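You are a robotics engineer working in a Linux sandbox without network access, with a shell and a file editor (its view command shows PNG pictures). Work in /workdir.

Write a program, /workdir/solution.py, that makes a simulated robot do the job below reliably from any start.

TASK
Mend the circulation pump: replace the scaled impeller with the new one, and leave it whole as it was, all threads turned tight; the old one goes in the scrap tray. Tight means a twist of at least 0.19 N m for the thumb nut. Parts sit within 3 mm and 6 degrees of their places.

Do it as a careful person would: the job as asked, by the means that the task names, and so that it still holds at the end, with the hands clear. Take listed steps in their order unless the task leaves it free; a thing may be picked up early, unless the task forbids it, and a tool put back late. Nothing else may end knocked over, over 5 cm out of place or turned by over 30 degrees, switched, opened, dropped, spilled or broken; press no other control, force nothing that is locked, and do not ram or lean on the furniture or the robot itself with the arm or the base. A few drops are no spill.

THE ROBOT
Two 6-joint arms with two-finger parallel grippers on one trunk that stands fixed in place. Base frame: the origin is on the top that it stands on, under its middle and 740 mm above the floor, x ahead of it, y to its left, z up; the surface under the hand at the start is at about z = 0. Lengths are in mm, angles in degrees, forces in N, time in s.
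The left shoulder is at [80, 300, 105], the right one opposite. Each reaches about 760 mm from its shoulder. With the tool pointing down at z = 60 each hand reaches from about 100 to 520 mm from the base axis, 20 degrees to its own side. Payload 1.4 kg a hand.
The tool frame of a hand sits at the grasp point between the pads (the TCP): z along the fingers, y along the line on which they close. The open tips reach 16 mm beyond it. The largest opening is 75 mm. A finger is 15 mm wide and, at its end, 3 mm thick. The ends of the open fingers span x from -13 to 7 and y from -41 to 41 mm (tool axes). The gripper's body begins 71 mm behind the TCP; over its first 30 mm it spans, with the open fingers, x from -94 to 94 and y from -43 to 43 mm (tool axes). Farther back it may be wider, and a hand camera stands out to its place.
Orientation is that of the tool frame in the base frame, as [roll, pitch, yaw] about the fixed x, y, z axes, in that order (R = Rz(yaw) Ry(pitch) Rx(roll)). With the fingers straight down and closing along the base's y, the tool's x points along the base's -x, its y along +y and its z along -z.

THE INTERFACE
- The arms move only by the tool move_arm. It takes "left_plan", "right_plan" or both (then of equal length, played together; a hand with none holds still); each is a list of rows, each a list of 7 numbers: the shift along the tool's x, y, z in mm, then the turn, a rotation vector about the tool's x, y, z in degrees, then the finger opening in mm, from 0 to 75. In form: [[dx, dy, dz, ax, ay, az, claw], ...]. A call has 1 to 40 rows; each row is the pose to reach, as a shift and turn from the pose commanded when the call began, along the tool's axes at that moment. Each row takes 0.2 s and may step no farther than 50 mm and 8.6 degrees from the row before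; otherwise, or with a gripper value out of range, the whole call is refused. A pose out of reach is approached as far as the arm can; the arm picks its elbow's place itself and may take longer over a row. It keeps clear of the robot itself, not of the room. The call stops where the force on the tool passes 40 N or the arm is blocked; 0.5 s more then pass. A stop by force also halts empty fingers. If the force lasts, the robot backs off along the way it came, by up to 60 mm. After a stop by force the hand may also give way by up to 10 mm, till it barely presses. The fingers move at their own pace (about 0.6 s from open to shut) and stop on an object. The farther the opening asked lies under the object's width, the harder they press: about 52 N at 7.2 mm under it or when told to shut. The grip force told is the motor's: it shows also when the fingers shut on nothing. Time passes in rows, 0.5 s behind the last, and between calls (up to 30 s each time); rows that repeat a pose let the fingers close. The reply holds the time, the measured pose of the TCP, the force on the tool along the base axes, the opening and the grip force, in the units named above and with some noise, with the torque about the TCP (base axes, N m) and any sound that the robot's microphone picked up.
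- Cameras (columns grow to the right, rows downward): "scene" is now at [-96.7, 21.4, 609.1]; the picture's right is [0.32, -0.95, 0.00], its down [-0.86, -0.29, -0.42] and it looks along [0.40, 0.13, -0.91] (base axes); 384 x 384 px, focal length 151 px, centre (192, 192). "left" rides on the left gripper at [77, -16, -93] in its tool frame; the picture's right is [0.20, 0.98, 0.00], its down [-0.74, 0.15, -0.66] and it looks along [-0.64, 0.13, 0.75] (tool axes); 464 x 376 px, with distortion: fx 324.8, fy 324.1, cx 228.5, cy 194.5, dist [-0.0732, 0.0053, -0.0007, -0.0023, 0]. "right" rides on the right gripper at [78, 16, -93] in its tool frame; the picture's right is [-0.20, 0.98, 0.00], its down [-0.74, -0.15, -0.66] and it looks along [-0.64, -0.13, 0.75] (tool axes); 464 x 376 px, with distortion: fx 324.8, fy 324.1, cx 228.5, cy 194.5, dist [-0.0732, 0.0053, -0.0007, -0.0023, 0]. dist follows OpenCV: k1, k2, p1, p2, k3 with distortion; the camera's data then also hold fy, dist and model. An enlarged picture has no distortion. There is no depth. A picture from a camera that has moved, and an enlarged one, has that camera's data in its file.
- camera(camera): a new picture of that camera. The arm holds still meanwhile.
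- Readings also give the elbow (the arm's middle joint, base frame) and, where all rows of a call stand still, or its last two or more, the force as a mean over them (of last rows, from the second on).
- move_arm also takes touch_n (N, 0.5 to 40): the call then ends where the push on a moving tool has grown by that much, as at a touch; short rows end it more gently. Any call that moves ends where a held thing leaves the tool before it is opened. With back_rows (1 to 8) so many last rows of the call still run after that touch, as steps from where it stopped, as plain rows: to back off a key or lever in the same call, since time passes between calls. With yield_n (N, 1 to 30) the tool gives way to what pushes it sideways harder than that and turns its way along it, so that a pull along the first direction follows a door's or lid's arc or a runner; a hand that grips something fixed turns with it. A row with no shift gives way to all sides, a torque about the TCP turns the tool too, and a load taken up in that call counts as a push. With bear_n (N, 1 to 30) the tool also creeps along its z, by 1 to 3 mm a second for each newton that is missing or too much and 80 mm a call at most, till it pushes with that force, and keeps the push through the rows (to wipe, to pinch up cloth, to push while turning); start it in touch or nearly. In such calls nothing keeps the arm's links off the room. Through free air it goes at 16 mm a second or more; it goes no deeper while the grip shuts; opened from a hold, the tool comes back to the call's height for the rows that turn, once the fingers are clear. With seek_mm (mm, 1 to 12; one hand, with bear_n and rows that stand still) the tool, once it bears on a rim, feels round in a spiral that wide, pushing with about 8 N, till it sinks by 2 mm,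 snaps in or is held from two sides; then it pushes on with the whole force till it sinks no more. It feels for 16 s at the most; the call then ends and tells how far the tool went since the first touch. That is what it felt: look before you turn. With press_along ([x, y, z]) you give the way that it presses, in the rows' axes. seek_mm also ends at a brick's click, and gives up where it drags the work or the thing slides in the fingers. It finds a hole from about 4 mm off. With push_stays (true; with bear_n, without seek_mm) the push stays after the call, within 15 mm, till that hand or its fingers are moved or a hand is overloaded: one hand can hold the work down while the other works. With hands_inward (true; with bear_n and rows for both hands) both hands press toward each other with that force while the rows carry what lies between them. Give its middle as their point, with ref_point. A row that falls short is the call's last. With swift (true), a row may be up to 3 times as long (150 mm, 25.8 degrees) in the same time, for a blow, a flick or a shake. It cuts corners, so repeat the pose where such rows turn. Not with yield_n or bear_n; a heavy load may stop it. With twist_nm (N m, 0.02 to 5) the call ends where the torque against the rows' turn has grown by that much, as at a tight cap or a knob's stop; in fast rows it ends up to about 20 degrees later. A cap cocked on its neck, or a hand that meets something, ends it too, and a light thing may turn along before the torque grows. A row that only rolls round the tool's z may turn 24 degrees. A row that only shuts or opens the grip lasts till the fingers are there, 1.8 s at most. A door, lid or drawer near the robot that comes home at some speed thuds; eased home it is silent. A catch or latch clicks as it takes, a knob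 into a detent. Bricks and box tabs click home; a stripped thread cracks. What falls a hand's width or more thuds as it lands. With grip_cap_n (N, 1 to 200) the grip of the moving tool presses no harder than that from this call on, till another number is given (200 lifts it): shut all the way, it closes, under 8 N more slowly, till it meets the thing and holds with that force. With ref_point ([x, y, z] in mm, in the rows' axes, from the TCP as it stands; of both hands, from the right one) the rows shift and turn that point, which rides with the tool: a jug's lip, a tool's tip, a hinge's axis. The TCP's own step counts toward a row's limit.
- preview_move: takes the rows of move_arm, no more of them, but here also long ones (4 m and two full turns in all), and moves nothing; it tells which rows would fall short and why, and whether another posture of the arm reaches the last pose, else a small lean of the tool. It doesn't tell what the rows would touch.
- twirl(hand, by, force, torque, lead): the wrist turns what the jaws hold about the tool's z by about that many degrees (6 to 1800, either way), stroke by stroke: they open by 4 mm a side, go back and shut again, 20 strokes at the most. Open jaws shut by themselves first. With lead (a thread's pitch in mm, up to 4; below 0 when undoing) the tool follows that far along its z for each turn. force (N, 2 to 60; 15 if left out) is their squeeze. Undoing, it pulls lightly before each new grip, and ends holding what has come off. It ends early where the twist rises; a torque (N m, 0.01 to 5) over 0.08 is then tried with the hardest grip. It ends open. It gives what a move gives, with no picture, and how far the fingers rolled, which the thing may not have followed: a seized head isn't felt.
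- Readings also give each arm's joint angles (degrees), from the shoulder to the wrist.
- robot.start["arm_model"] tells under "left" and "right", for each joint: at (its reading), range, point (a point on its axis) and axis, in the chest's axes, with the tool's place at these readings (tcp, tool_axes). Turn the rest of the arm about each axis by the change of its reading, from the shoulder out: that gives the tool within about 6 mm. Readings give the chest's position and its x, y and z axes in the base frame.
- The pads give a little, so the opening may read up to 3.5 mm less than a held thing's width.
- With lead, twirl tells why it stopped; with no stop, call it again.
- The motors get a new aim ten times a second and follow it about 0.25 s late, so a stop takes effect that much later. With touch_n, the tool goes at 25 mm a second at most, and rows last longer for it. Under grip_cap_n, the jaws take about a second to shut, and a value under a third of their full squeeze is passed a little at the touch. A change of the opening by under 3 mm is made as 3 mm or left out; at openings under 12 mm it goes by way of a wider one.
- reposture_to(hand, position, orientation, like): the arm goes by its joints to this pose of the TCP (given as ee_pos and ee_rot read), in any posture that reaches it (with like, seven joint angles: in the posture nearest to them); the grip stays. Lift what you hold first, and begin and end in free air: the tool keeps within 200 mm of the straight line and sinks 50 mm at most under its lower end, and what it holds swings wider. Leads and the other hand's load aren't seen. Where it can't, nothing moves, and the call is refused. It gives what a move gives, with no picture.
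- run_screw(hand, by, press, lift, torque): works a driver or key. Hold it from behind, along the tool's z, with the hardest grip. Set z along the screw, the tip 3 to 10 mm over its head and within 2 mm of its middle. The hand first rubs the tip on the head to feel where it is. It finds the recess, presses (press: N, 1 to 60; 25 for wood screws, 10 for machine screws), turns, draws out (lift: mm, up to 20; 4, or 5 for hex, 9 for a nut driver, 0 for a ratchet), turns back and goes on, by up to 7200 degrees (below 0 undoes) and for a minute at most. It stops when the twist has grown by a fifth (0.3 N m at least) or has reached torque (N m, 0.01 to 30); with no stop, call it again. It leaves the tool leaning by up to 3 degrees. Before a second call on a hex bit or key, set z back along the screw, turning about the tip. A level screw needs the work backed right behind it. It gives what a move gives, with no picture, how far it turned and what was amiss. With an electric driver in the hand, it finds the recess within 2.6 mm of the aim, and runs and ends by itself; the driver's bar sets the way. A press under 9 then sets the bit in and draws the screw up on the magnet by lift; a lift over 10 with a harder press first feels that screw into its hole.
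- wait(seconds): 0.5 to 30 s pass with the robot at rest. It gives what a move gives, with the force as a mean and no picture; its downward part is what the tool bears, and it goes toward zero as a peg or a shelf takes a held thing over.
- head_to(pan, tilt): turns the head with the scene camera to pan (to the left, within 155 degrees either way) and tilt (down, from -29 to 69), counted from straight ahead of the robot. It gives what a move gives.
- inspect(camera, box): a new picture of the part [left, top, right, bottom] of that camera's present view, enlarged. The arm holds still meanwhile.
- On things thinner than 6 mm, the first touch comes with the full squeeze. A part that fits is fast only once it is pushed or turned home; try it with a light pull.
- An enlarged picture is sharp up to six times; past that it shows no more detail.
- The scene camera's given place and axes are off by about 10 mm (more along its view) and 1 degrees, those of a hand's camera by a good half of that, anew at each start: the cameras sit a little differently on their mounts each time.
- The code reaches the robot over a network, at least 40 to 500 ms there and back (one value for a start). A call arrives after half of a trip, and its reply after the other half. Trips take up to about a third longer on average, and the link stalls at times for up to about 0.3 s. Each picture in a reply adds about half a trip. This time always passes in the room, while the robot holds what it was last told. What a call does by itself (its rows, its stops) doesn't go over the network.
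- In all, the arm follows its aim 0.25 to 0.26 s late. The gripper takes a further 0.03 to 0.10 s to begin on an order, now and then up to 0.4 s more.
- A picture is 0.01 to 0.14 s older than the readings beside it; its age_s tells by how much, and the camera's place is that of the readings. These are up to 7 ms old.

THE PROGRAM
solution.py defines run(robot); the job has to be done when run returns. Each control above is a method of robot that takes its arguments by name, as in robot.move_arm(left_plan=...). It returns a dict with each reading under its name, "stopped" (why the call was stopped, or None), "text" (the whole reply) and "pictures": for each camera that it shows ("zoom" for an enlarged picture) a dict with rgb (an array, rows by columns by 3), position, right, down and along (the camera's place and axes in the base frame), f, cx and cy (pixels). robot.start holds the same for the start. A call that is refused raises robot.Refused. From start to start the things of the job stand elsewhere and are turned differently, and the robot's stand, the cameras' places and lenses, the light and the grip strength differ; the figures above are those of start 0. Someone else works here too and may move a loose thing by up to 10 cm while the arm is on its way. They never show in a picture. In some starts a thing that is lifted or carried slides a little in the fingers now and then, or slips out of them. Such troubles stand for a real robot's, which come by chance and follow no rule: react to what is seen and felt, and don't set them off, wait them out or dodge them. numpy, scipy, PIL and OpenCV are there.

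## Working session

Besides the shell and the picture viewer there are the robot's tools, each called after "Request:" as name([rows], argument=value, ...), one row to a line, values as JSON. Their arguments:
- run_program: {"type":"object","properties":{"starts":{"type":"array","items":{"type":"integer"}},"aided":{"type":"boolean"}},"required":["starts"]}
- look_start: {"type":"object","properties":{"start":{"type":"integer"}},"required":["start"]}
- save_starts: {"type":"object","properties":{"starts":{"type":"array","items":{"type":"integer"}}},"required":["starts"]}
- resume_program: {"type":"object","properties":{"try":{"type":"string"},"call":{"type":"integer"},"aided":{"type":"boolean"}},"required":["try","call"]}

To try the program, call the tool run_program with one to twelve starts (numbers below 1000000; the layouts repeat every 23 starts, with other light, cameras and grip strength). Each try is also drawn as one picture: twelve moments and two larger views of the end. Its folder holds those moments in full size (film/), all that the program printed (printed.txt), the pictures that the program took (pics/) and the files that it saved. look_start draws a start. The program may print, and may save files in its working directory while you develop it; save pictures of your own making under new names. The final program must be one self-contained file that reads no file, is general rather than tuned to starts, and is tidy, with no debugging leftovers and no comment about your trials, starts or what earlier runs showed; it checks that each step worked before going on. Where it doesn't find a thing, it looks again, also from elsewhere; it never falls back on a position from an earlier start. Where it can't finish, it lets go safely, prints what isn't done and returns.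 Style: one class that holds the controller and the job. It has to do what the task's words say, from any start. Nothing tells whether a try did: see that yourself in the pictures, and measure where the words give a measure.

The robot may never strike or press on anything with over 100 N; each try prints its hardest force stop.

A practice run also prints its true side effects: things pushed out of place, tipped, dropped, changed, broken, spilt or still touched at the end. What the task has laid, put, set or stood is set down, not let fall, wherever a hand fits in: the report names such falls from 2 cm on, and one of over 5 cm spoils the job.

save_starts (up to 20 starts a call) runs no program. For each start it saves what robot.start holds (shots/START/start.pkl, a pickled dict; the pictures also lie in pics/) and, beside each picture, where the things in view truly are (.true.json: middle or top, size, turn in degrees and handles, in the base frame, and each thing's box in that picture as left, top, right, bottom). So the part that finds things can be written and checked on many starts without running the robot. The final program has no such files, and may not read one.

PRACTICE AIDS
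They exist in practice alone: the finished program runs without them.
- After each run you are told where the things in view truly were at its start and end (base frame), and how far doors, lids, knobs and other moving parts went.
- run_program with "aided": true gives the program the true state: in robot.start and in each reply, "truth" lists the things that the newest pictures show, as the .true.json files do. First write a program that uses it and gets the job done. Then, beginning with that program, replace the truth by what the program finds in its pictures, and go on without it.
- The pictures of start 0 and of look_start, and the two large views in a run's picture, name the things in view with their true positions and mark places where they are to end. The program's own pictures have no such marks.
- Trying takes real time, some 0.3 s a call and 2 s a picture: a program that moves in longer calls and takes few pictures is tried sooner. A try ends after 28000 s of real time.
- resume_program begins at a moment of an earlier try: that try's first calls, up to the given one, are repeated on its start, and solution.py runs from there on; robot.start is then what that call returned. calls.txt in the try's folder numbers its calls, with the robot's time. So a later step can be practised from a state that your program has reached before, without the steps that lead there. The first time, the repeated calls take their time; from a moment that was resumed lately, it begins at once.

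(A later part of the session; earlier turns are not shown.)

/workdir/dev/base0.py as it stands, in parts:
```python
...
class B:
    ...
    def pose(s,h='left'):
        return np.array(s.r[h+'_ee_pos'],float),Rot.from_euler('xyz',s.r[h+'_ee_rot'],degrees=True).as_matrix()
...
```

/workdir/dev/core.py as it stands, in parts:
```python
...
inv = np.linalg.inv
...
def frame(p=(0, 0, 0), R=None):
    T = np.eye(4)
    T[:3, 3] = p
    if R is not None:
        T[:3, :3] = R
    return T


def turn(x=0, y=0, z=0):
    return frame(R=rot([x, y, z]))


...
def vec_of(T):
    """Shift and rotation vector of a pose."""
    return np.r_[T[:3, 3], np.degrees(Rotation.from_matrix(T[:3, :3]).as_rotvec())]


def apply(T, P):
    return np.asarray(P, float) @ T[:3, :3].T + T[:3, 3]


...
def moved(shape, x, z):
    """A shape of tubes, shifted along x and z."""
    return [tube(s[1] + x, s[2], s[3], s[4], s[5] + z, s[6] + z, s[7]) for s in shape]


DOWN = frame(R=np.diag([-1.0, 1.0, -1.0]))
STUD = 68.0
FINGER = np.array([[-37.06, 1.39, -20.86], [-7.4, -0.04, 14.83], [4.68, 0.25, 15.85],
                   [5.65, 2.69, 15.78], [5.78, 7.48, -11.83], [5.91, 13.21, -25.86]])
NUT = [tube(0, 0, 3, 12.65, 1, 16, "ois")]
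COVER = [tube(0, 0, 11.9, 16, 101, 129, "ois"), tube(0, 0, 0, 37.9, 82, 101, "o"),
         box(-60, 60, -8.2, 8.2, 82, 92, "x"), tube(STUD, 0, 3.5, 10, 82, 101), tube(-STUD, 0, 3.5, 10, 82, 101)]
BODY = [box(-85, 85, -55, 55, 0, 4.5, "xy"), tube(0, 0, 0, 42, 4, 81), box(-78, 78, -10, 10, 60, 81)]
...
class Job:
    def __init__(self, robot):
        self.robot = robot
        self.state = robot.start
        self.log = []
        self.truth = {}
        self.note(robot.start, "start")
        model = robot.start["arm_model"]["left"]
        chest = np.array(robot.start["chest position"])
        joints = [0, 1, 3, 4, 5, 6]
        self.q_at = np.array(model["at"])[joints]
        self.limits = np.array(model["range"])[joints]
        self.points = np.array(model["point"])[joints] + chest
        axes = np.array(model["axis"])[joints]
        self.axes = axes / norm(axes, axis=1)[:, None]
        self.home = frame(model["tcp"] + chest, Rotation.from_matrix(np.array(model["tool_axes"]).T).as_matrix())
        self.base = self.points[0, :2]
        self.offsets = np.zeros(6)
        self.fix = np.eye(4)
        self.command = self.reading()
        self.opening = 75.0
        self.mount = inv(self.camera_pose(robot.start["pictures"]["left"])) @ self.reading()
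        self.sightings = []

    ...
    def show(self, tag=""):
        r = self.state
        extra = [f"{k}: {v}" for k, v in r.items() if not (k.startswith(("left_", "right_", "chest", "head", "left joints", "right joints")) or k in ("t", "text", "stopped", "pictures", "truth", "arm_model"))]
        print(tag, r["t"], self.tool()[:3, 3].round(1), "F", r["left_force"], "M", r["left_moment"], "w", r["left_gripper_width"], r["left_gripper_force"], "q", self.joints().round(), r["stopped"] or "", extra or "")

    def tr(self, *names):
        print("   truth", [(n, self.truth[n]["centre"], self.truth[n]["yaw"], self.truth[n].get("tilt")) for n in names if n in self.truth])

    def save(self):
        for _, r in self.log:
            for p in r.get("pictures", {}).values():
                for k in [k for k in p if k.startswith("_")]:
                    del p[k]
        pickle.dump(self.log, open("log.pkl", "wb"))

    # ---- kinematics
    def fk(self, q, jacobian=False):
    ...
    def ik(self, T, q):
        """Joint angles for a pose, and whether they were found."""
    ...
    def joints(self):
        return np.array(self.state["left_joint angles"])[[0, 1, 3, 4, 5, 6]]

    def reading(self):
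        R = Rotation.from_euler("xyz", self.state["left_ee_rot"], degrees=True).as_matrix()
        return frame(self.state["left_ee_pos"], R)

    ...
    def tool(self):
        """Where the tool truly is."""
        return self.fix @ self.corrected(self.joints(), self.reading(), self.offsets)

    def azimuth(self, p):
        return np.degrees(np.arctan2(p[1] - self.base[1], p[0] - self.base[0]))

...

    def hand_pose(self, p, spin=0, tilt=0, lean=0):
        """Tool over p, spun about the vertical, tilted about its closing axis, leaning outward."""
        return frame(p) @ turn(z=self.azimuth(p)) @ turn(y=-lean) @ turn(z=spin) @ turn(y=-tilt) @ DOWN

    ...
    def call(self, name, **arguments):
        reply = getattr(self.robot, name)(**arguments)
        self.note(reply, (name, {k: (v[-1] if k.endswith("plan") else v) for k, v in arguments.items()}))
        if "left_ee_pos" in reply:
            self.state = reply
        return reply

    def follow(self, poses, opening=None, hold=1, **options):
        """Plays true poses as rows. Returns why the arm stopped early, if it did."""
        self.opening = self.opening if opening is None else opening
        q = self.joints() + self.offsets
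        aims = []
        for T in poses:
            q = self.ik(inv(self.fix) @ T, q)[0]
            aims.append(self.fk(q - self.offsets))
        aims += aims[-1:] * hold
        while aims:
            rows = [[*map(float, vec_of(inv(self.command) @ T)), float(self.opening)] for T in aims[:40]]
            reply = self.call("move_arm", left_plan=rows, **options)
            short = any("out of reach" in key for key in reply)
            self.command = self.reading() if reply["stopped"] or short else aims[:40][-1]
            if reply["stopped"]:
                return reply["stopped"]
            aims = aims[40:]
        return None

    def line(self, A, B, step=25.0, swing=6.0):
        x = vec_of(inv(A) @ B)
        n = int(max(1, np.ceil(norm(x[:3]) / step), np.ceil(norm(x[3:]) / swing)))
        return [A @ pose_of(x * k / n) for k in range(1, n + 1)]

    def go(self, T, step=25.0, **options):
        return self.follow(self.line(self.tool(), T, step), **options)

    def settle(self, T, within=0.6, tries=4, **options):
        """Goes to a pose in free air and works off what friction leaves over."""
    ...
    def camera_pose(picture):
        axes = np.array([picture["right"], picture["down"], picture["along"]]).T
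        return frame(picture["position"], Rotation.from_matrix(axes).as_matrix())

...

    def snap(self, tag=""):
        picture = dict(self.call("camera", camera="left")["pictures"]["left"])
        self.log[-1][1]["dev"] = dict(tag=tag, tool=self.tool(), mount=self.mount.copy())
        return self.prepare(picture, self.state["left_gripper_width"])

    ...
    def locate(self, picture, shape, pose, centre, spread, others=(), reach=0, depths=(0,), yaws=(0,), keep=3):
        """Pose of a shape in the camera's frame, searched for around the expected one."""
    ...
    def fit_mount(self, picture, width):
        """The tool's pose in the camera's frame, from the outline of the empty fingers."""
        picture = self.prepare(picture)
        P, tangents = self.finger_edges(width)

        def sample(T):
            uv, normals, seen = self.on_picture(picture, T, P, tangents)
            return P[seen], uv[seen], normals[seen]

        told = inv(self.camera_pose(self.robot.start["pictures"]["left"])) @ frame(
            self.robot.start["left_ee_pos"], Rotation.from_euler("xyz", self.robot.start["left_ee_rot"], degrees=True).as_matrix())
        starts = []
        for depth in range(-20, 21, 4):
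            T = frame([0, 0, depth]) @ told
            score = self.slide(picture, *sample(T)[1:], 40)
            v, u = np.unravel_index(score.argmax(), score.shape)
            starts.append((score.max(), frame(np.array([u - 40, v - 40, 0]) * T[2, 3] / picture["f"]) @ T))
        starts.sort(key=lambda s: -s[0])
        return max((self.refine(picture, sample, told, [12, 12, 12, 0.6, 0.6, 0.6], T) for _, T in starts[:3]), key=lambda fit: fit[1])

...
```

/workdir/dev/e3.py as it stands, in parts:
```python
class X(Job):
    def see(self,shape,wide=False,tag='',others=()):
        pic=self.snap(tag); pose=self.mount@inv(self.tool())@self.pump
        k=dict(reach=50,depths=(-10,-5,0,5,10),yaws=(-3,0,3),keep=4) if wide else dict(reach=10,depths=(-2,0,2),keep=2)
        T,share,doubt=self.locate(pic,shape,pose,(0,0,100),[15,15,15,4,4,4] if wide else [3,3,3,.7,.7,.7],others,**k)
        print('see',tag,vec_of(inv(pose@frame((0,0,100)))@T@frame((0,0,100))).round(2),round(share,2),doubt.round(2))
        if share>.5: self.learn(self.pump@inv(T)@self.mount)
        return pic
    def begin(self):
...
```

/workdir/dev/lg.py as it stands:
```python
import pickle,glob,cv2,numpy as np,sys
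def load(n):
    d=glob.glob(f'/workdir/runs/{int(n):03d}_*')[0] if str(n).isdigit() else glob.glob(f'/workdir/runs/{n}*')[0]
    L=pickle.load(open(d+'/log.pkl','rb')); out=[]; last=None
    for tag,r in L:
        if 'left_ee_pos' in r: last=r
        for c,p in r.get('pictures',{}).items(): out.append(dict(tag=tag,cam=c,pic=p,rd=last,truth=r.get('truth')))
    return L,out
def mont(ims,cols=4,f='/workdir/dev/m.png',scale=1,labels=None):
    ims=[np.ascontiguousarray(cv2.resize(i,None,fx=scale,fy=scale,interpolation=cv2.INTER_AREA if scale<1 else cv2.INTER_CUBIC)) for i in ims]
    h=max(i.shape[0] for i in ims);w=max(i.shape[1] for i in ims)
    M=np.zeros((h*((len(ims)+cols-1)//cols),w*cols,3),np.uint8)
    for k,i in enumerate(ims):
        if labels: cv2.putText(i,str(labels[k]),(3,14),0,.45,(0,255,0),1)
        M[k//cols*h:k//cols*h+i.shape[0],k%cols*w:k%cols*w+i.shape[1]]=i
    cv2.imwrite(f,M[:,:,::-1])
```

```bash
cd /workdir
python3 - <<'E'
s=open('dev/core.py').read()
old=s[s.index("    def follow("):s.index("    def line(")]
new='''    def follow(self, steps, opening=None, hold=1, **options):
        """Plays true poses as rows; a number among them is a row that sets the fingers.

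        Returns why the arm stopped early, if it did.
        """
        self.opening = self.opening if opening is None else opening
        q = self.joints() + self.offsets
        aim, plan = self.command, []
        for step in steps:
            if np.isscalar(step):
                self.opening = step
            else:
                q = self.ik(inv(self.fix) @ step, q)[0]
                aim = self.fk(q - self.offsets)
            plan.append((aim, self.opening))
        plan += plan[-1:] * hold
        while plan:
            part, plan = plan[:40], plan[40:]
            rows = [[*map(float, vec_of(inv(self.command) @ T)), float(opening)] for T, opening in part]
            reply = self.call("move_arm", left_plan=rows, **options)
            short = any("out of reach" in key for key in reply)
            self.command = self.reading() if reply["stopped"] or short else part[-1][0]
            if reply["stopped"]:
                return reply["stopped"]
        return None

'''
s=s.replace(old,new); open('dev/core.py','w').write(s)
s=open('dev/e3.py').read()
open('dev/x0.py','w').write(s[:s.index('def run')])
E
cat > dev/e4.py <<'E'
def run(robot):
    j=X(robot)
    try:
        j.begin()
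        n=lambda z,s=0: j.hand_pose(apply(j.pump,[-STUD,0,z]),s)
        j.go(n(165),opening=44); j.see(j.whole,tag='over')
        j.settle(n(138)); j.see(j.whole,tag='over2')
        j.settle(n(120.5),step=8); j.see(j.whole,tag='at'); j.show()
        shape=COVER+BODY+moved(NUT,STUD,101)
        j.follow([n(120.5,s) for s in np.linspace(0,-110,15)],opening=38); j.show('back')
        z=120.5
        for k in range(22):
            nr=(28,28,14,14,10,10)[k] if k<6 else 14
            j.follow([20]+[n(z+.6*i/nr,-110+220*i/nr) for i in range(1,nr+1)],swift=nr<28); j.show('turn'); z+=.6
            j.call('move_arm',left_plan=[[0,0,0,0,0,0,38.]]); j.opening=38
            pic=j.snap('tw'); pose=j.mount@inv(j.tool())@j.pump
            T,sh,_=j.locate(pic,shape,pose,(0,0,100),[3,3,3,.7,.7,.7],[(NUT,pose@frame([-STUD,0,z-19.5]))],reach=10)
            N,sh2,_=j.locate(pic,NUT,T@frame([-STUD,0,z-19.5]),(0,0,16),[.2,.2,4,.2,.2,.01],reach=10)
            print('  pump',vec_of(inv(pose)@T).round(1),round(sh,2),'nut',vec_of(inv(T)@N).round(2)[:3],round(sh2,2)); j.tr('nut0','pump motor')
            if sh2>.5: z=vec_of(inv(T)@N)[2]+19.5
            if j.truth['nut0']['centre'][2]>120 or j.truth['nut0']['centre'][2]<100: break
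            j.follow([n(z,s) for s in np.linspace(110,-110,11)[1:]],swift=True)
    finally: j.save()
E
cat dev/core.py dev/x0.py dev/e4.py > solution.py
```

```text
(no output)
```

Request:
run_program(starts=[9], aided=true)

```text
start 9: the program ran to its end; ended at 246 s after 112 calls; force stops 0; side effects: none; picture: runs/008_start9/film.png
truly, at the start (base frame, mm): pump motor middle [280.0, 113.0, 57.0], turned -101.0 degrees; new impeller middle [280.0, 316.0, 18.0], turned -91.0 degrees; pump cover middle [276.0, 114.0, 105.0], turned -101.0 degrees; thumb nut middle [288.0, 181.0, 109.0], turned -101.0 degrees; thumb nut middle [263.0, 47.0, 109.0], turned -101.0 degrees; scrap top [399.0, -205.0, 4.0], turned -95.0 degrees; parts tray middle [371.0, 374.0, 6.0], turned -91.0 degrees; scrap tray middle [399.0, -205.0, 13.0], turned -95.0 degrees; leaflet middle [635.0, 50.0, 133.0], turned -90.0 degrees
truly, at the end (base frame, mm): pump motor middle [281.0, 113.0, 57.0], turned -101.0 degrees; new impeller middle [280.0, 316.0, 18.0], turned -91.0 degrees; pump cover middle [276.0, 114.0, 105.0], turned -101.0 degrees; thumb nut middle [289.0, 181.0, 115.0], turned 57.0 degrees; thumb nut middle [263.0, 47.0, 109.0], turned -101.0 degrees; scrap top [399.0, -205.0, 4.0], turned -95.0 degrees; scrap tray middle [399.0, -205.0, 13.0], turned -95.0 degrees; parts tray middle [371.0, 374.0, 6.0], turned -91.0 degrees; leaflet middle [635.0, 50.0, 133.0], turned -90.0 degrees
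   truth [('nut0', [289.0, 180.0, 115.0], 94.0, 0), ('pump motor', [281.0, 113.0, 57.0], -101.0, 0)]
turn 176.0 [281.9 181.9 126.9] F [-0.9, 1.1, -0.2] M [0.06, -0.02, 0.0] w 24.8 29.9 q [ 19.  -7. 110.  75.  91. 102.]  
  pump [-1.1  1.3  0.7 -0.1  0.1  0. ] 0.72 nut [-6.7910e+01  6.0000e-02  1.0671e+02] 0.71
   truth [('nut0', [289.0, 180.0, 115.0], -46.0, 0), ('pump motor', [281.0, 113.0, 57.0], -101.0, 0)]
turn 185.2 [281.8 182.5 125.6] F [-1.8, 1.6, -0.4] M [0.0, -0.06, -0.02] w 25.1 30.6 q [ 19.  -6. 110.  75.  91. 102.]  
  pump [-0.6  0.9  0.7 -0.3  0.1 -0.3] 0.72 nut [-67.83  -0.22 106.74] 0.71
   truth [('nut0', [289.0, 181.0, 115.0], 174.0, 0), ('pump motor', [281.0, 113.0, 57.0], -101.0, 0)]
turn 194.8 [281.9 183.2 125.9] F [1.1, 0.0, -0.1] M [0.05, -0.08, -0.04] w 24.5 25.4 q [ 19.  -6. 110.  75.  92. 103.]  
  pump [-0.2  0.6  0.4 -0.2  0.1 -0.6] 0.75 nut [-67.88  -0.27 107.01] 0.77
   truth [('nut0', [289.0, 181.0, 115.0], 35.0, 0), ('pump motor', [281.0, 113.0, 57.0], -101.0, 0)]
turn 204.1 [282.1 183.3 125.6] F [2.8, 0.0, 0.3] M [0.07, 0.02, -0.04] w 24.8 30.2 q [ 19.  -6. 110.  75.  92. 103.]  
  pump [-0.4  0.9  0.8 -0.2  0.  -0.3] 0.75 nut [-67.81  -0.36 106.87] 0.79
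   truth [('nut0', [289.0, 181.0, 115.0], -105.0, 0), ('pump motor', [281.0, 113.0, 57.0], -101.0, 0)]
turn 213.5 [281.9 181.9 126.7] F [1.4, 0.6, 1.2] M [0.07, -0.02, -0.01] w 24.9 30.7 q [ 19.  -6. 110.  75.  92. 102.]  
  pump [-0.6  0.2  0.2 -0.4  0.2 -0.7] 0.76 nut [-67.82  -0.47 107.04] 0.74
   truth [('nut0', [289.0, 180.0, 115.0], 116.0, 0), ('pump motor', [281.0, 113.0, 57.0], -101.0, 0)]
turn 222.7 [281.8 181.5 126.8] F [4.0, -0.7, 2.7] M [0.05, -0.01, -0.03] w 24.5 25.2 q [ 19.  -6. 110.  75.  92. 103.]  
  pump [-0.5  1.   0.4 -0.2  0.1 -0.3] 0.75 nut [-67.84  -0.16 106.87] 0.74
   truth [('nut0', [289.0, 180.0, 115.0], -24.0, 0), ('pump motor', [281.0, 113.0, 57.0], -101.0, 0)]
turn 231.9 [282.1 182.5 125.6] F [0.6, 1.2, 1.2] M [0.02, -0.03, 0.01] w 24.9 30.4 q [ 19.  -6. 110.  75.  92. 103.]  
  pump [-0.1  0.4  0.5 -0.3  0.1 -0.6] 0.77 nut [-67.8   -0.24 106.93] 0.7
   truth [('nut0', [290.0, 180.0, 115.0], -164.0, 0), ('pump motor', [281.0, 113.0, 57.0], -101.0, 0)]
turn 241.2 [281.5 182.7 126.2] F [4.2, -0.2, 1.3] M [0.01, 0.05, -0.01] w 24.9 30.5 q [ 19.  -7. 110.  75.  92. 103.]  
  pump [-0.6  0.5  0.1 -0.2  0.2 -0.7] 0.73 nut [-67.8   -0.41 107.24] 0.74
   truth [('nut0', [289.0, 181.0, 115.0], 57.0, 0), ('pump motor', [281.0, 113.0, 57.0], -101.0, 0)]
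```

```bash
cd /workdir/runs/008*; tail -n +9 printed.txt | head -36 | cut -c1-220
```

```text
 33.3 [281.6 181.9 120.9] F [-1.8, 2.8, -1.3] M [-0.09, -0.04, -0.03] w 44.0 0.1 q [ 28.   5. 100.  73.  90.   2.]  
back 38.0 [280.  180.4 119.2] F [0.1, -0.2, -0.7] M [-0.04, 0.03, 0.07] w 37.9 0.1 q [ 39.  -7. 112.  73.  90. -97.]  
turn 45.3 [281.1 182.9 119.7] F [2.5, -0.5, 4.0] M [0.08, 0.06, -0.08] w 24.6 28.9 q [ 19.  -6. 112.  74.  91. 102.]  
  pump [-1.2  0.8  0.2 -0.2  0.2  0.1] 0.75 nut [-67.9   -0.18 101.93] 0.66
   truth [('nut0', [288.0, 181.0, 110.0], 121.0, 0), ('pump motor', [281.0, 113.0, 57.0], -101.0, 0)]
turn 57.3 [280.8 181.  121.3] F [-1.5, 0.6, -0.2] M [0.07, 0.06, -0.06] w 24.5 29.8 q [ 19.  -6. 111.  74.  91. 102.]  
  pump [-0.7  0.2  0.5 -0.3  0.2 -0.1] 0.74 nut [-67.88  -0.33 102.39] 0.74
   truth [('nut0', [289.0, 181.0, 110.0], -21.0, 0), ('pump motor', [281.0, 113.0, 57.0], -101.0, 0)]
turn 66.7 [281.3 182.5 121.4] F [1.7, 0.3, 1.0] M [-0.03, -0.29, 0.01] w 24.9 30.1 q [ 19.  -6. 111.  74.  91. 102.]  
  pump [-0.8  0.9  0.5 -0.2  0.2  0.1] 0.78 nut [-67.83  -0.26 102.98] 0.67
   truth [('nut0', [289.0, 181.0, 111.0], -162.0, 0), ('pump motor', [281.0, 113.0, 57.0], -101.0, 0)]
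turn 76.0 [281.1 181.8 122.7] F [1.9, -0.6, 1.9] M [0.08, 0.12, -0.07] w 24.8 30.4 q [ 19.  -7. 111.  74.  91. 102.]  
  pump [-0.6  0.9  0.6 -0.1  0.   0.3] 0.74 nut [-6.7930e+01  7.0000e-02  1.0353e+02] 0.67
   truth [('nut0', [289.0, 181.0, 111.0], 58.0, 0), ('pump motor', [281.0, 113.0, 57.0], -101.0, 0)]
turn 84.5 [281.2 181.6 123.1] F [1.4, 0.1, 1.7] M [-0.04, -0.29, -0.03] w 24.6 30.0 q [ 19.  -6. 110.  75.  91. 102.]  
  pump [-0.6  0.7  0.4 -0.2  0.2  0.1] 0.77 nut [-67.89  -0.14 104.02] 0.79
   truth [('nut0', [289.0, 181.0, 112.0], -84.0, 0), ('pump motor', [281.0, 113.0, 57.0], -101.0, 0)]
turn 92.9 [281.4 183.1 123.4] F [1.6, -0.1, 1.6] M [0.08, -0.03, -0.08] w 24.6 29.4 q [ 18.  -6. 110.  74.  91. 102.]  
  pump [-0.2  0.5  0.9 -0.2  0.   0. ] 0.77 nut [-67.78  -0.22 104.59] 0.79
   truth [('nut0', [289.0, 181.0, 113.0], 133.0, 0), ('pump motor', [281.0, 113.0, 57.0], -101.0, 0)]
turn 102.3 [281.1 182.2 124.1] F [1.5, -0.4, 1.4] M [0.11, -0.06, -0.06] w 25.1 30.6 q [ 19.  -6. 110.  75.  91. 102.]  
  pump [-0.6  1.   0.7 -0.2  0.1  0.2] 0.76 nut [-6.7890e+01 -3.0000e-02  1.0527e+02] 0.78
   truth [('nut0', [289.0, 181.0, 113.0], -8.0, 0), ('pump motor', [281.0, 113.0, 57.0], -101.0, 0)]
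turn 111.3 [281.  182.1 125. ] F [1.8, 0.0, 1.9] M [0.02, -0.11, -0.05] w 24.5 29.8 q [ 19.  -6. 110.  75.  91. 102.]  
  pump [-0.4  0.9  0.9 -0.2 -0.   0.1] 0.75 nut [-67.9   -0.14 105.75] 0.84
   truth [('nut0', [289.0, 181.0, 114.0], -147.0, 0), ('pump motor', [281.0, 113.0, 57.0], -101.0, 0)]
turn 120.6 [281.  181.9 125.8] F [1.9, -0.7, 0.5] M [0.02, -0.09, -0.06] w 24.5 29.4 q [ 19.  -6. 110.  75.  91. 102.]  
  pump [-0.6  1.   0.7 -0.1  0.1  0. ] 0.75 nut [-6.7790e+01 -1.0000e-01  1.0658e+02] 0.86
   truth [('nut0', [289.0, 181.0, 114.0], 70.0, 0), ('pump motor', [281.0, 113.0, 57.0], -101.0, 0)]
turn 129.8 [281.8 182.2 125.7] F [1.3, 0.3, 0.7] M [0.04, 0.01, -0.01] w 25.1 29.8 q [ 19.  -6. 110.  75.  91. 102.]  
  pump [-0.5  0.5 -0.  -0.3  0.2 -0.3] 0.76 nut [-67.83  -0.33 107.07] 0.68
   truth [('nut0', [289.0, 180.0, 115.0], -72.0, 0), ('pump motor', [281.0, 113.0, 57.0], -101.0, 0)]
turn 139.0 [281.  182.8 125.9] F [3.9, 0.3, 1.4] M [0.06, 0.0, -0.07] w 24.6 30.2 q [ 19.  -7. 110.  75.  91. 102.]  
  pump [-1.1  0.5 -0.2 -0.2  0.3 -0.2] 0.73 nut [-67.81  -0.28 107.14] 0.67
   truth [('nut0', [289.0, 181.0, 115.0], 151.0, 0), ('pump motor', [281.0, 113.0, 57.0], -101.0, 0)]
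turn 148.2 [281.8 182.5 126.3] F [2.0, -0.5, 1.1] M [0.03, 0.04, -0.05] w 24.5 30.2 q [ 19.  -6. 110.  75.  91. 102.]  
```

```bash
cd /workdir
python3 - <<'E'
s=open('dev/core.py').read()
s=s.replace('''    def tr(self, *names):''','''    def checkpoint(self, name):
        state = {k: v for k, v in self.__dict__.items() if k not in ("robot", "log", "state", "marks")}
        self.marks[name] = pickle.dumps(state)
        print("checkpoint", name, self.ncalls, self.state["t"])

    @classmethod
    def resume(cls, robot, blob):
        import base64, zlib
        self = cls.__new__(cls)
        self.__dict__.update(pickle.loads(zlib.decompress(base64.b64decode(blob))))
        self.robot, self.log, self.marks = robot, [], {}
        self.state = robot.start
        if "left_ee_pos" not in robot.start:
            self.state = self.last
        return self

    def tr(self, *names):''')
s=s.replace('''        self.log = []
''','''        self.log, self.marks, self.ncalls = [], {}, 0
''',1)
s=s.replace('''        pickle.dump(self.log, open("log.pkl", "wb"))''','''        pickle.dump(self.log, open("log.pkl", "wb"))
        pickle.dump(self.marks, open("marks.pkl", "wb"))''')
s=s.replace('''            self.state = reply
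''','''            self.state = reply
            self.last = {k: v for k, v in reply.items() if k != "pictures"}
        self.ncalls += 1
''')
s=s.replace('''        told = inv(self.camera_pose(self.robot.start["pictures"]["left"])) @ frame(
            self.robot.start["left_ee_pos"], Rotation.from_euler("xyz", self.robot.start["left_ee_rot"], degrees=True).as_matrix())
''','''        told = inv(self.camera_pose(picture)) @ self.reading()
''')
s=s.replace('''    def snap(self, tag=""):
        picture = dict(self.call("camera", camera="left")["pictures"]["left"])
        self.log[-1][1]["dev"] = dict(tag=tag, tool=self.tool(), mount=self.mount.copy())''','''    def snap(self, tag="", box=None):
        if box is None:
            picture = dict(self.call("camera", camera="left")["pictures"]["left"])
        else:
            picture = dict(self.call("inspect", camera="left", box=[int(b) for b in box])["pictures"]["zoom"])
        self.log[-1][1]["dev"] = dict(tag=tag, tool=self.tool(), mount=self.mount.copy(), pump=getattr(self, "pump", None), width=self.state["left_gripper_width"])''')
s=s.replace('''    def hand_pose(self, p, spin=0, tilt=0, lean=0):
        """Tool over p, spun about the vertical, tilted about its closing axis, leaning outward."""
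        return frame(p) @ turn(z=self.azimuth(p)) @ turn(y=-lean) @ turn(z=spin) @ turn(y=-tilt) @ DOWN''','''    def hand_pose(self, p, spin=0, tilt=0, lean=0):
        """Pads at p, spun about the vertical, tilted about the closing axis, leaning outward."""
        return frame(p) @ turn(z=self.azimuth(p)) @ turn(y=-lean) @ turn(z=spin) @ turn(y=-tilt) @ DOWN @ frame(-PAD)''')
s=s.replace("STUD = 68.0\n","STUD = 68.0\nPAD = np.array([-1.0, 0.0, 10.0])\n")
open('dev/core.py','w').write(s)
s=open('dev/x0.py').read()
s=s.replace('140]','130]').replace('185]','175]').replace('168]','158]')
open('dev/x0.py','w').write(s)
s=open('dev/lg.py').read()
s=s.replace("truth=r.get('truth')","truth=r.get('truth'),dev=r.get('dev')")
open('dev/lg.py','w').write(s)
E
cat > dev/build.py <<'E'
import sys,glob,pickle,base64,zlib
src=''.join(open(f'/workdir/dev/{n}.py').read()+'\n' for n in sys.argv[1].split('+'))
blob=None
if len(sys.argv)>2:
    d=glob.glob(f'/workdir/runs/{sys.argv[2]}*')[0];m=pickle.load(open(d+'/marks.pkl','rb'))[sys.argv[3]]
    print(d.split('/')[-1],'call',pickle.loads(m)['ncalls']);blob=base64.b64encode(zlib.compress(m)).decode()
open('/workdir/solution.py','w').write(src+f'\nBLOB={blob!r}\n')
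E
cat > dev/e5.py <<'E'
def run(robot):
    j=X(robot)
    try:
        j.begin()
        H=j.hand_pose
        def park(p,z,op):
            j.go(H([*p,150],0,0,4)); j.go(H([*p,z+14]),step=40); j.snap('park')
            print(j.go(H([*p,z-5]),step=5,touch_n=4)); j.show('down')
            j.follow([op]); j.go(H([*p,z+35]),step=15); j.snap('parked'); j.go(H([*p,150],0,0,4),step=40)
        nuts={-1:101,1:101}
        for side,spot in((-1,(300,400)),(1,(300,470))):
            n=lambda z,s=0: H(apply(j.pump,[side*STUD,0,z]),s)
            shape=COVER+BODY+sum([moved(NUT,k*STUD,z) for k,z in nuts.items()],[])
            j.go(n(152),opening=44)
            j.settle(n(128)); j.see(shape,tag='over2')
            j.settle(n(110.5),step=8); j.see(shape,tag='at'); j.show()
            z=110.5; at=0
            for k in range(11):
                st=[n(z,s) for s in np.linspace(at,-115,11 if at else 6)[1:]]; st+=[st[-1],20]
                dz=.64 if k<9 else .2
                st+=[n(z+dz*i/10,-115+23*i) for i in range(1,11)]; st+=[st[-1]]+([36] if k<10 else []); z+=dz; at=115
                j.follow(st,swift=True,hold=0)
            j.show('unscrewed'); j.tr('nut0','nut1','pump motor'); del nuts[side]
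            j.follow([n(z+d,115) for d in(3,6,10,15,25)]); j.show('lifted'); j.snap('lifted'); j.tr('nut0','nut1')
            j.follow([n(145,s) for s in np.linspace(115,0,15)]); j.see(COVER+BODY,tag='held')
            park(spot,4+9.5,44)
        j.checkpoint('nuts')
        n=lambda z,s=0,t=0,dx=0: H(apply(j.pump,[0,0,z])+j.hand_pose(j.pump[:3,3])[:3,0]*dx,s,t)
        for s in(60,-60,0):
            j.go(n(155,s),opening=60); j.see(COVER+BODY,tag='nonuts')
        j.settle(n(116),step=10); j.see(COVER+BODY,tag='at'); j.follow([24]); j.show('grip'); j.see(COVER+BODY,tag='gripped')
        j.follow([n(z) for z in(118,121,125,130,135,140,145,150,155,160)]); j.show('lifted'); j.snap('cover'); j.tr('pump cover','guide ring','pump motor')
        j.go(H([400,380,165],0,0,12))
        j.go(H([400,380,50])); j.snap('park'); print(j.go(H([400,380,30]),step=5,touch_n=4)); j.show('down'); j.tr('pump cover')
        j.follow([60]); j.go(H([400,380,75]),step=15); j.snap('parked'); j.go(H([350,300,150],0,0,6))
        j.checkpoint('cover')
        for z,s,dx in((150,0,0),(130,0,-20),(130,60,0),(130,-60,0),(130,110,0),(125,0,15)):
            j.go(n(z,s,0,dx),opening=75); j.snap('ring')
        j.call('inspect',camera='scene',box=[153,150,217,214])
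        j.settle(n(110)); j.settle(n(91),step=8); j.snap('at'); j.follow([53]); j.show('grip'); j.snap('gripped')
        j.follow([n(z) for z in(93,96,100,105,115,130,145)]); j.show('lifted'); j.snap('ringheld'); j.tr('guide ring','scaled impeller','pump motor')
        park((200,420),4+12,75)
        j.checkpoint('ring')
        for z,s,dx in((150,0,0),(130,0,-20),(130,60,0),(130,-60,0),(130,110,0),(125,0,15)):
            j.go(n(z,s,0,dx),opening=75); j.snap('imp')
        j.settle(n(110),opening=36); j.snap('imp',[120,30,352,218]); j.settle(n(90),step=8); j.snap('at'); j.follow([8]); j.show('grip'); j.snap('gripped')
        j.follow([n(z) for z in(92,95,99,104,110,120,130,145)]); j.show('lifted'); j.snap('impheld'); j.tr('scaled impeller','pump motor')
        park((220,-20),22,40)
        j.checkpoint('imp')
        for z,s,dx in((150,0,0),(130,0,-20),(130,60,0),(130,-60,0),(130,110,0),(125,0,15),(125,-110,25)):
            j.go(n(z,s,0,dx),opening=75); j.snap('empty')
        j.call('inspect',camera='scene',box=[153,150,217,214])
    finally: j.save()
E
python3 dev/build.py core+x0+e5
```

```text
(no output)
```

Request:
run_program(starts=[9], aided=true)

```text
start 9: the program ran to its end; ended at 410 s after 184 calls; force stops 0; side effects: none; picture: runs/009_start9/film.png
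truly, at the start (base frame, mm): pump motor middle [280.0, 113.0, 57.0], turned -101.0 degrees; new impeller middle [280.0, 316.0, 18.0], turned -91.0 degrees; pump cover middle [276.0, 114.0, 105.0], turned -101.0 degrees; thumb nut middle [288.0, 181.0, 109.0], turned -101.0 degrees; thumb nut middle [263.0, 47.0, 109.0], turned -101.0 degrees; scrap top [399.0, -205.0, 4.0], turned -95.0 degrees; parts tray middle [371.0, 374.0, 6.0], turned -91.0 degrees; scrap tray middle [399.0, -205.0, 13.0], turned -95.0 degrees; leaflet middle [635.0, 50.0, 133.0], turned -90.0 degrees
truly, at the end (base frame, mm): pump motor middle [281.0, 113.0, 57.0], turned -101.0 degrees; new impeller middle [280.0, 316.0, 18.0], turned -91.0 degrees; guide ring middle [201.0, 418.0, 16.0], turned -19.0 degrees; pump cover middle [402.0, 381.0, 27.0], turned -45.0 degrees; scaled impeller middle [231.0, -20.0, 14.0], turned -123.0 degrees; scrap top [399.0, -205.0, 4.0], turned -95.0 degrees; scrap tray middle [399.0, -205.0, 13.0], turned -95.0 degrees; parts tray middle [371.0, 374.0, 6.0], turned -91.0 degrees; leaflet middle [635.0, 50.0, 133.0], turned -90.0 degrees
 [-1.3, 0.3, -1.5] M [-0.02, -0.05, -0.03] w 30.9 50.4 q [-14.  27.  86.  65.  90.   3.] stopped in row 3 (left hand): the force on the tool changed by as much as was asked; the commanded pose now lies on the row's line, as far along as the tool got ["stopped in row 3 (left hand): the force on the tool changed by as much as was asked; the commanded pose now lies on the row's line, as far along as the tool got"]
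   truth [('pump cover', [402.0, 381.0, 35.0], -45.0, 1)]
checkpoint cover 104 264.7
grip 303.1 [268.2 114.2 101.1] F [0.8, -0.2, 1.7] M [-0.01, 0.02, -0.02] w 56.7 25.0 q [41. 12. 97. 70. 90.  3.]  
lifted 306.1 [269.2 112.9 153. ] F [-1.9, 1.2, -2.2] M [-0.01, -0.05, 0.0] w 56.7 24.6 q [41. 12. 85. 82. 90.  3.]  
   truth [('guide ring', [278.0, 114.0, 139.0], -101.0, 0), ('scaled impeller', [276.0, 114.0, 82.0], -101.0, 0), ('pump motor', [281.0, 113.0, 57.0], -101.0, 0)]
stopped in row 4 (left hand): the force on the tool changed by as much as was asked; the commanded pose now lies on the row's line, as far along as the tool got
down 314.7 [200.6 420.7  35.3] F [-1.0, -0.4, 0.2] M [0.03, 0.03, 0.03] w 56.7 24.6 q [-41.  -6. 131.  53.  91.   2.] stopped in row 4 (left hand): the force on the tool changed by as much as was asked; the commanded pose now lies on the row's line, as far along as the tool got ["stopped in row 4 (left hand): the force on the tool changed by as much as was asked; the commanded pose now lies on the row's line, as far along as the tool got"]
checkpoint ring 136 320.0
grip 360.8 [266.9 113.9 100.1] F [1.6, -1.9, 1.4] M [-0.02, 0.01, -0.01] w 14.8 45.8 q [41. 11. 98. 70. 90.  3.]  
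lifted 364.0 [266.  114.5 152.3] F [0.5, -0.6, -0.7] M [-0.06, 0.01, -0.04] w 14.8 45.5 q [41. 12. 86. 82. 90.  3.]  
   truth [('scaled impeller', [275.0, 114.0, 134.0], -101.0, 0), ('pump motor', [281.0, 113.0, 57.0], -101.0, 0)]
stopped in row 5 (left hand): the force on the tool changed by as much as was asked; the commanded pose now lies on the row's line, as far along as the tool got
down 371.1 [220.  -20.   32.4] F [-0.4, 0.0, -0.1] M [-0.01, -0.01, -0.01] w 14.8 46.5 q [63. 31. 86. 61. 90.  3.] stopped in row 5 (left hand): the force on the tool changed by as much as was asked; the commanded pose now lies on the row's line, as far along as the tool got ["stopped in row 5 (left hand): the force on the tool changed by as much as was asked; the commanded pose now lies on the row's line, as far along as the tool got"]
checkpoint imp 169 376.8
```

```bash
cd /workdir/runs/009*; tail -n +6 printed.txt | head -24 | cut -c1-220
```

```text
see over2 [ 0.12  0.5  -1.16 -0.11  0.16 -0.06] 0.77 [0.05 0.09 0.1  0.17 0.05 0.07]
see at [ 0.04 -0.8   0.17 -0.13 -0.08 -0.11] 0.75 [0.05 0.1  0.1  0.18 0.05 0.07]
 32.1 [281.3 181.7 120.8] F [-0.9, 0.7, 0.1] M [0.01, 0.01, 0.0] w 44.0 0.1 q [ 28.   5. 100.  73.  90.   2.]  
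unscrewed 98.1 [282.  180.6 126.4] F [1.3, -0.4, 1.0] M [0.01, -0.01, -0.04] w 24.8 30.8 q [ 19.  -7. 111.  75.  91. 108.]  
   truth [('nut0', [289.0, 181.0, 115.0], -130.0, 0), ('nut1', [263.0, 47.0, 109.0], -101.0, 0), ('pump motor', [281.0, 113.0, 57.0], -101.0, 0)]
lifted 100.2 [281.  180.2 148. ] F [-1.3, 0.2, -2.1] M [0.03, -0.05, -0.02] w 24.8 30.1 q [ 19.  -7. 106.  80.  90. 108.]  
   truth [('nut0', [288.0, 181.0, 137.0], -130.0, 0), ('nut1', [263.0, 47.0, 109.0], -101.0, 0)]
see held [ 0.55  0.36 -0.26  0.21  0.08 -0.27] 0.81 [0.06 0.07 0.11 0.08 0.05 0.15]
stopped in row 6 (left hand): the force on the tool changed by as much as was asked; the commanded pose now lies on the row's line, as far along as the tool got
down 113.0 [297.2 398.8  22.7] F [0.7, 0.5, 0.3] M [-0.02, 0.03, 0.0] w 24.8 30.1 q [-22.  11. 116.  51.  90.   3.] stopped in row 6 (left hand): the force on the tool changed by as much as was asked; the commanded pose 
see over2 [-0.08  0.25  1.13 -0.42 -0.19  0.07] 0.79 [0.03 0.07 0.09 0.07 0.06 0.07]
see at [-0.57  0.33  0.18  0.4   0.06  0.24] 0.78 [0.03 0.07 0.09 0.1  0.05 0.07]
 136.3 [255.3  46.9 121.1] F [0.2, -1.4, 0.1] M [-0.01, 0.02, -0.01] w 43.8 0.1 q [52. 20. 81. 77. 90.  2.]  
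unscrewed 202.8 [254.6  44.  126. ] F [0.8, -1.9, -0.2] M [-0.04, -0.06, 0.01] w 24.6 30.1 q [ 45.   7.  96.  75.  90. 110.]  
   truth [('nut0', [307.0, 396.0, 12.0], 166.0, 0), ('nut1', [263.0, 48.0, 115.0], -133.0, 1), ('pump motor', [281.0, 113.0, 57.0], -101.0, 0)]
lifted 204.8 [254.1  47.  148.3] F [-0.9, 0.7, -1.9] M [-0.04, -0.01, -0.02] w 24.6 30.0 q [ 45.   7.  92.  80.  90. 110.]  
   truth [('nut0', [307.0, 396.0, 12.0], 166.0, 0), ('nut1', [262.0, 51.0, 138.0], -133.0, 1)]
see held [ 1.23 -0.78 -0.68 -0.01 -0.16 -0.4 ] 0.78 [0.04 0.09 0.14 0.07 0.05 0.11]
stopped in row 5 (left hand): the force on the tool changed by as much as was asked; the commanded pose now lies on the row's line, as far along as the tool got
down 219.0 [298.8 469.1  23.9] F [-0.3, 0.0, -0.2] M [-0.03, 0.02, 0.01] w 24.6 30.3 q [-35.  18. 107.  53.  90.   2.] stopped in row 5 (left hand): the force on the tool changed by as much as was asked; the commanded po
checkpoint nuts 81 224.4
see nonuts [-0.94 -0.33 -0.39 -0.1   0.39 -0.06] 0.86 [0.05 0.05 0.12 0.05 0.06 0.06]
see nonuts [ 0.63 -0.12  1.02 -0.02  0.05 -0.08] 0.76 [0.08 0.03 0.13 0.05 0.09 0.13]
see nonuts [-1.3   1.19 -0.67  0.33 -0.24  0.52] 0.81 [0.04 0.07 0.13 0.06 0.05 0.08]
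```

```bash
cd /workdir/dev
grep -A3 "^lifted 24\|^lifted 25" ../runs/009*/printed.txt | cut -c1-200; python3 -c "
from lg import *
L,P=load(9)
P=[p for p in P if p['dev']]
print([(i,p['dev']['tag']) for i,p in enumerate(P)])
S=[P[i] for i in (6,7,9,15,16,20,21,23,25,26,31,33)]
mont([p['pic']['rgb'][:260] for p in S],4,labels=[p['dev']['tag'] for p in S])
S=[P[i] for i in (36,37,42,44,45,47,48,49,50,51,53,-2)]
mont([p['pic']['rgb'][:260] for p in S],4,labels=[p['dev']['tag'] for p in S],f='m2.png')
"
```

```text
lifted 251.0 [267.6 114.8 168.8] F [-0.9, 1.9, -2.9] M [0.03, -0.02, -0.02] w 30.9 49.7 q [41. 12. 81. 85. 90.  3.]  
   truth [('pump cover', [276.0, 114.0, 148.0], -101.0, 0), ('guide ring', [276.0, 114.0, 88.0], -101.0, 0), ('pump motor', [281.0, 113.0, 57.0], -101.0, 0)]
stopped in row 3 (left hand): the force on the tool changed by as much as was asked; the commanded pose now lies on the row's line, as far along as the tool got
down 259.1 [396.9 380.2  57.5] F [-1.3, 0.3, -1.5] M [-0.02, -0.05, -0.03] w 30.9 50.4 q [-14.  27.  86.  65.  90.   3.] stopped in row 3 (left hand): the force on the tool changed by as much as was a
[(0, 'mount'), (1, 'first'), (2, 'first'), (3, 'first'), (4, 'over2'), (5, 'at'), (6, 'lifted'), (7, 'held'), (8, 'park'), (9, 'parked'), (10, 'over2'), (11, 'at'), (12, 'lifted'), (13, 'held'), (14, 'park'), (15, 'parked'), (16, 'nonuts'), (17, 'nonuts'), (18, 'nonuts'), (19, 'at'), (20, 'gripped'), (21, 'cover'), (22, 'park'), (23, 'parked'), (24, 'ring'), (25, 'ring'), (26, 'ring'), (27, 'ring'), (28, 'ring'), (29, 'ring'), (30, 'at'), (31, 'gripped'), (32, 'ringheld'), (33, 'park'), (34, 'parked'), (35, 'imp'), (36, 'imp'), (37, 'imp'), (38, 'imp'), (39, 'imp'), (40, 'imp'), (41, 'imp'), (42, 'at'), (43, 'gripped'), (44, 'impheld'),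 (45, 'park'), (46, 'parked'), (47, 'empty'), (48, 'empty'), (49, 'empty'), (50, 'empty'), (51, 'empty'), (52, 'empty'), (53, 'empty')]
```

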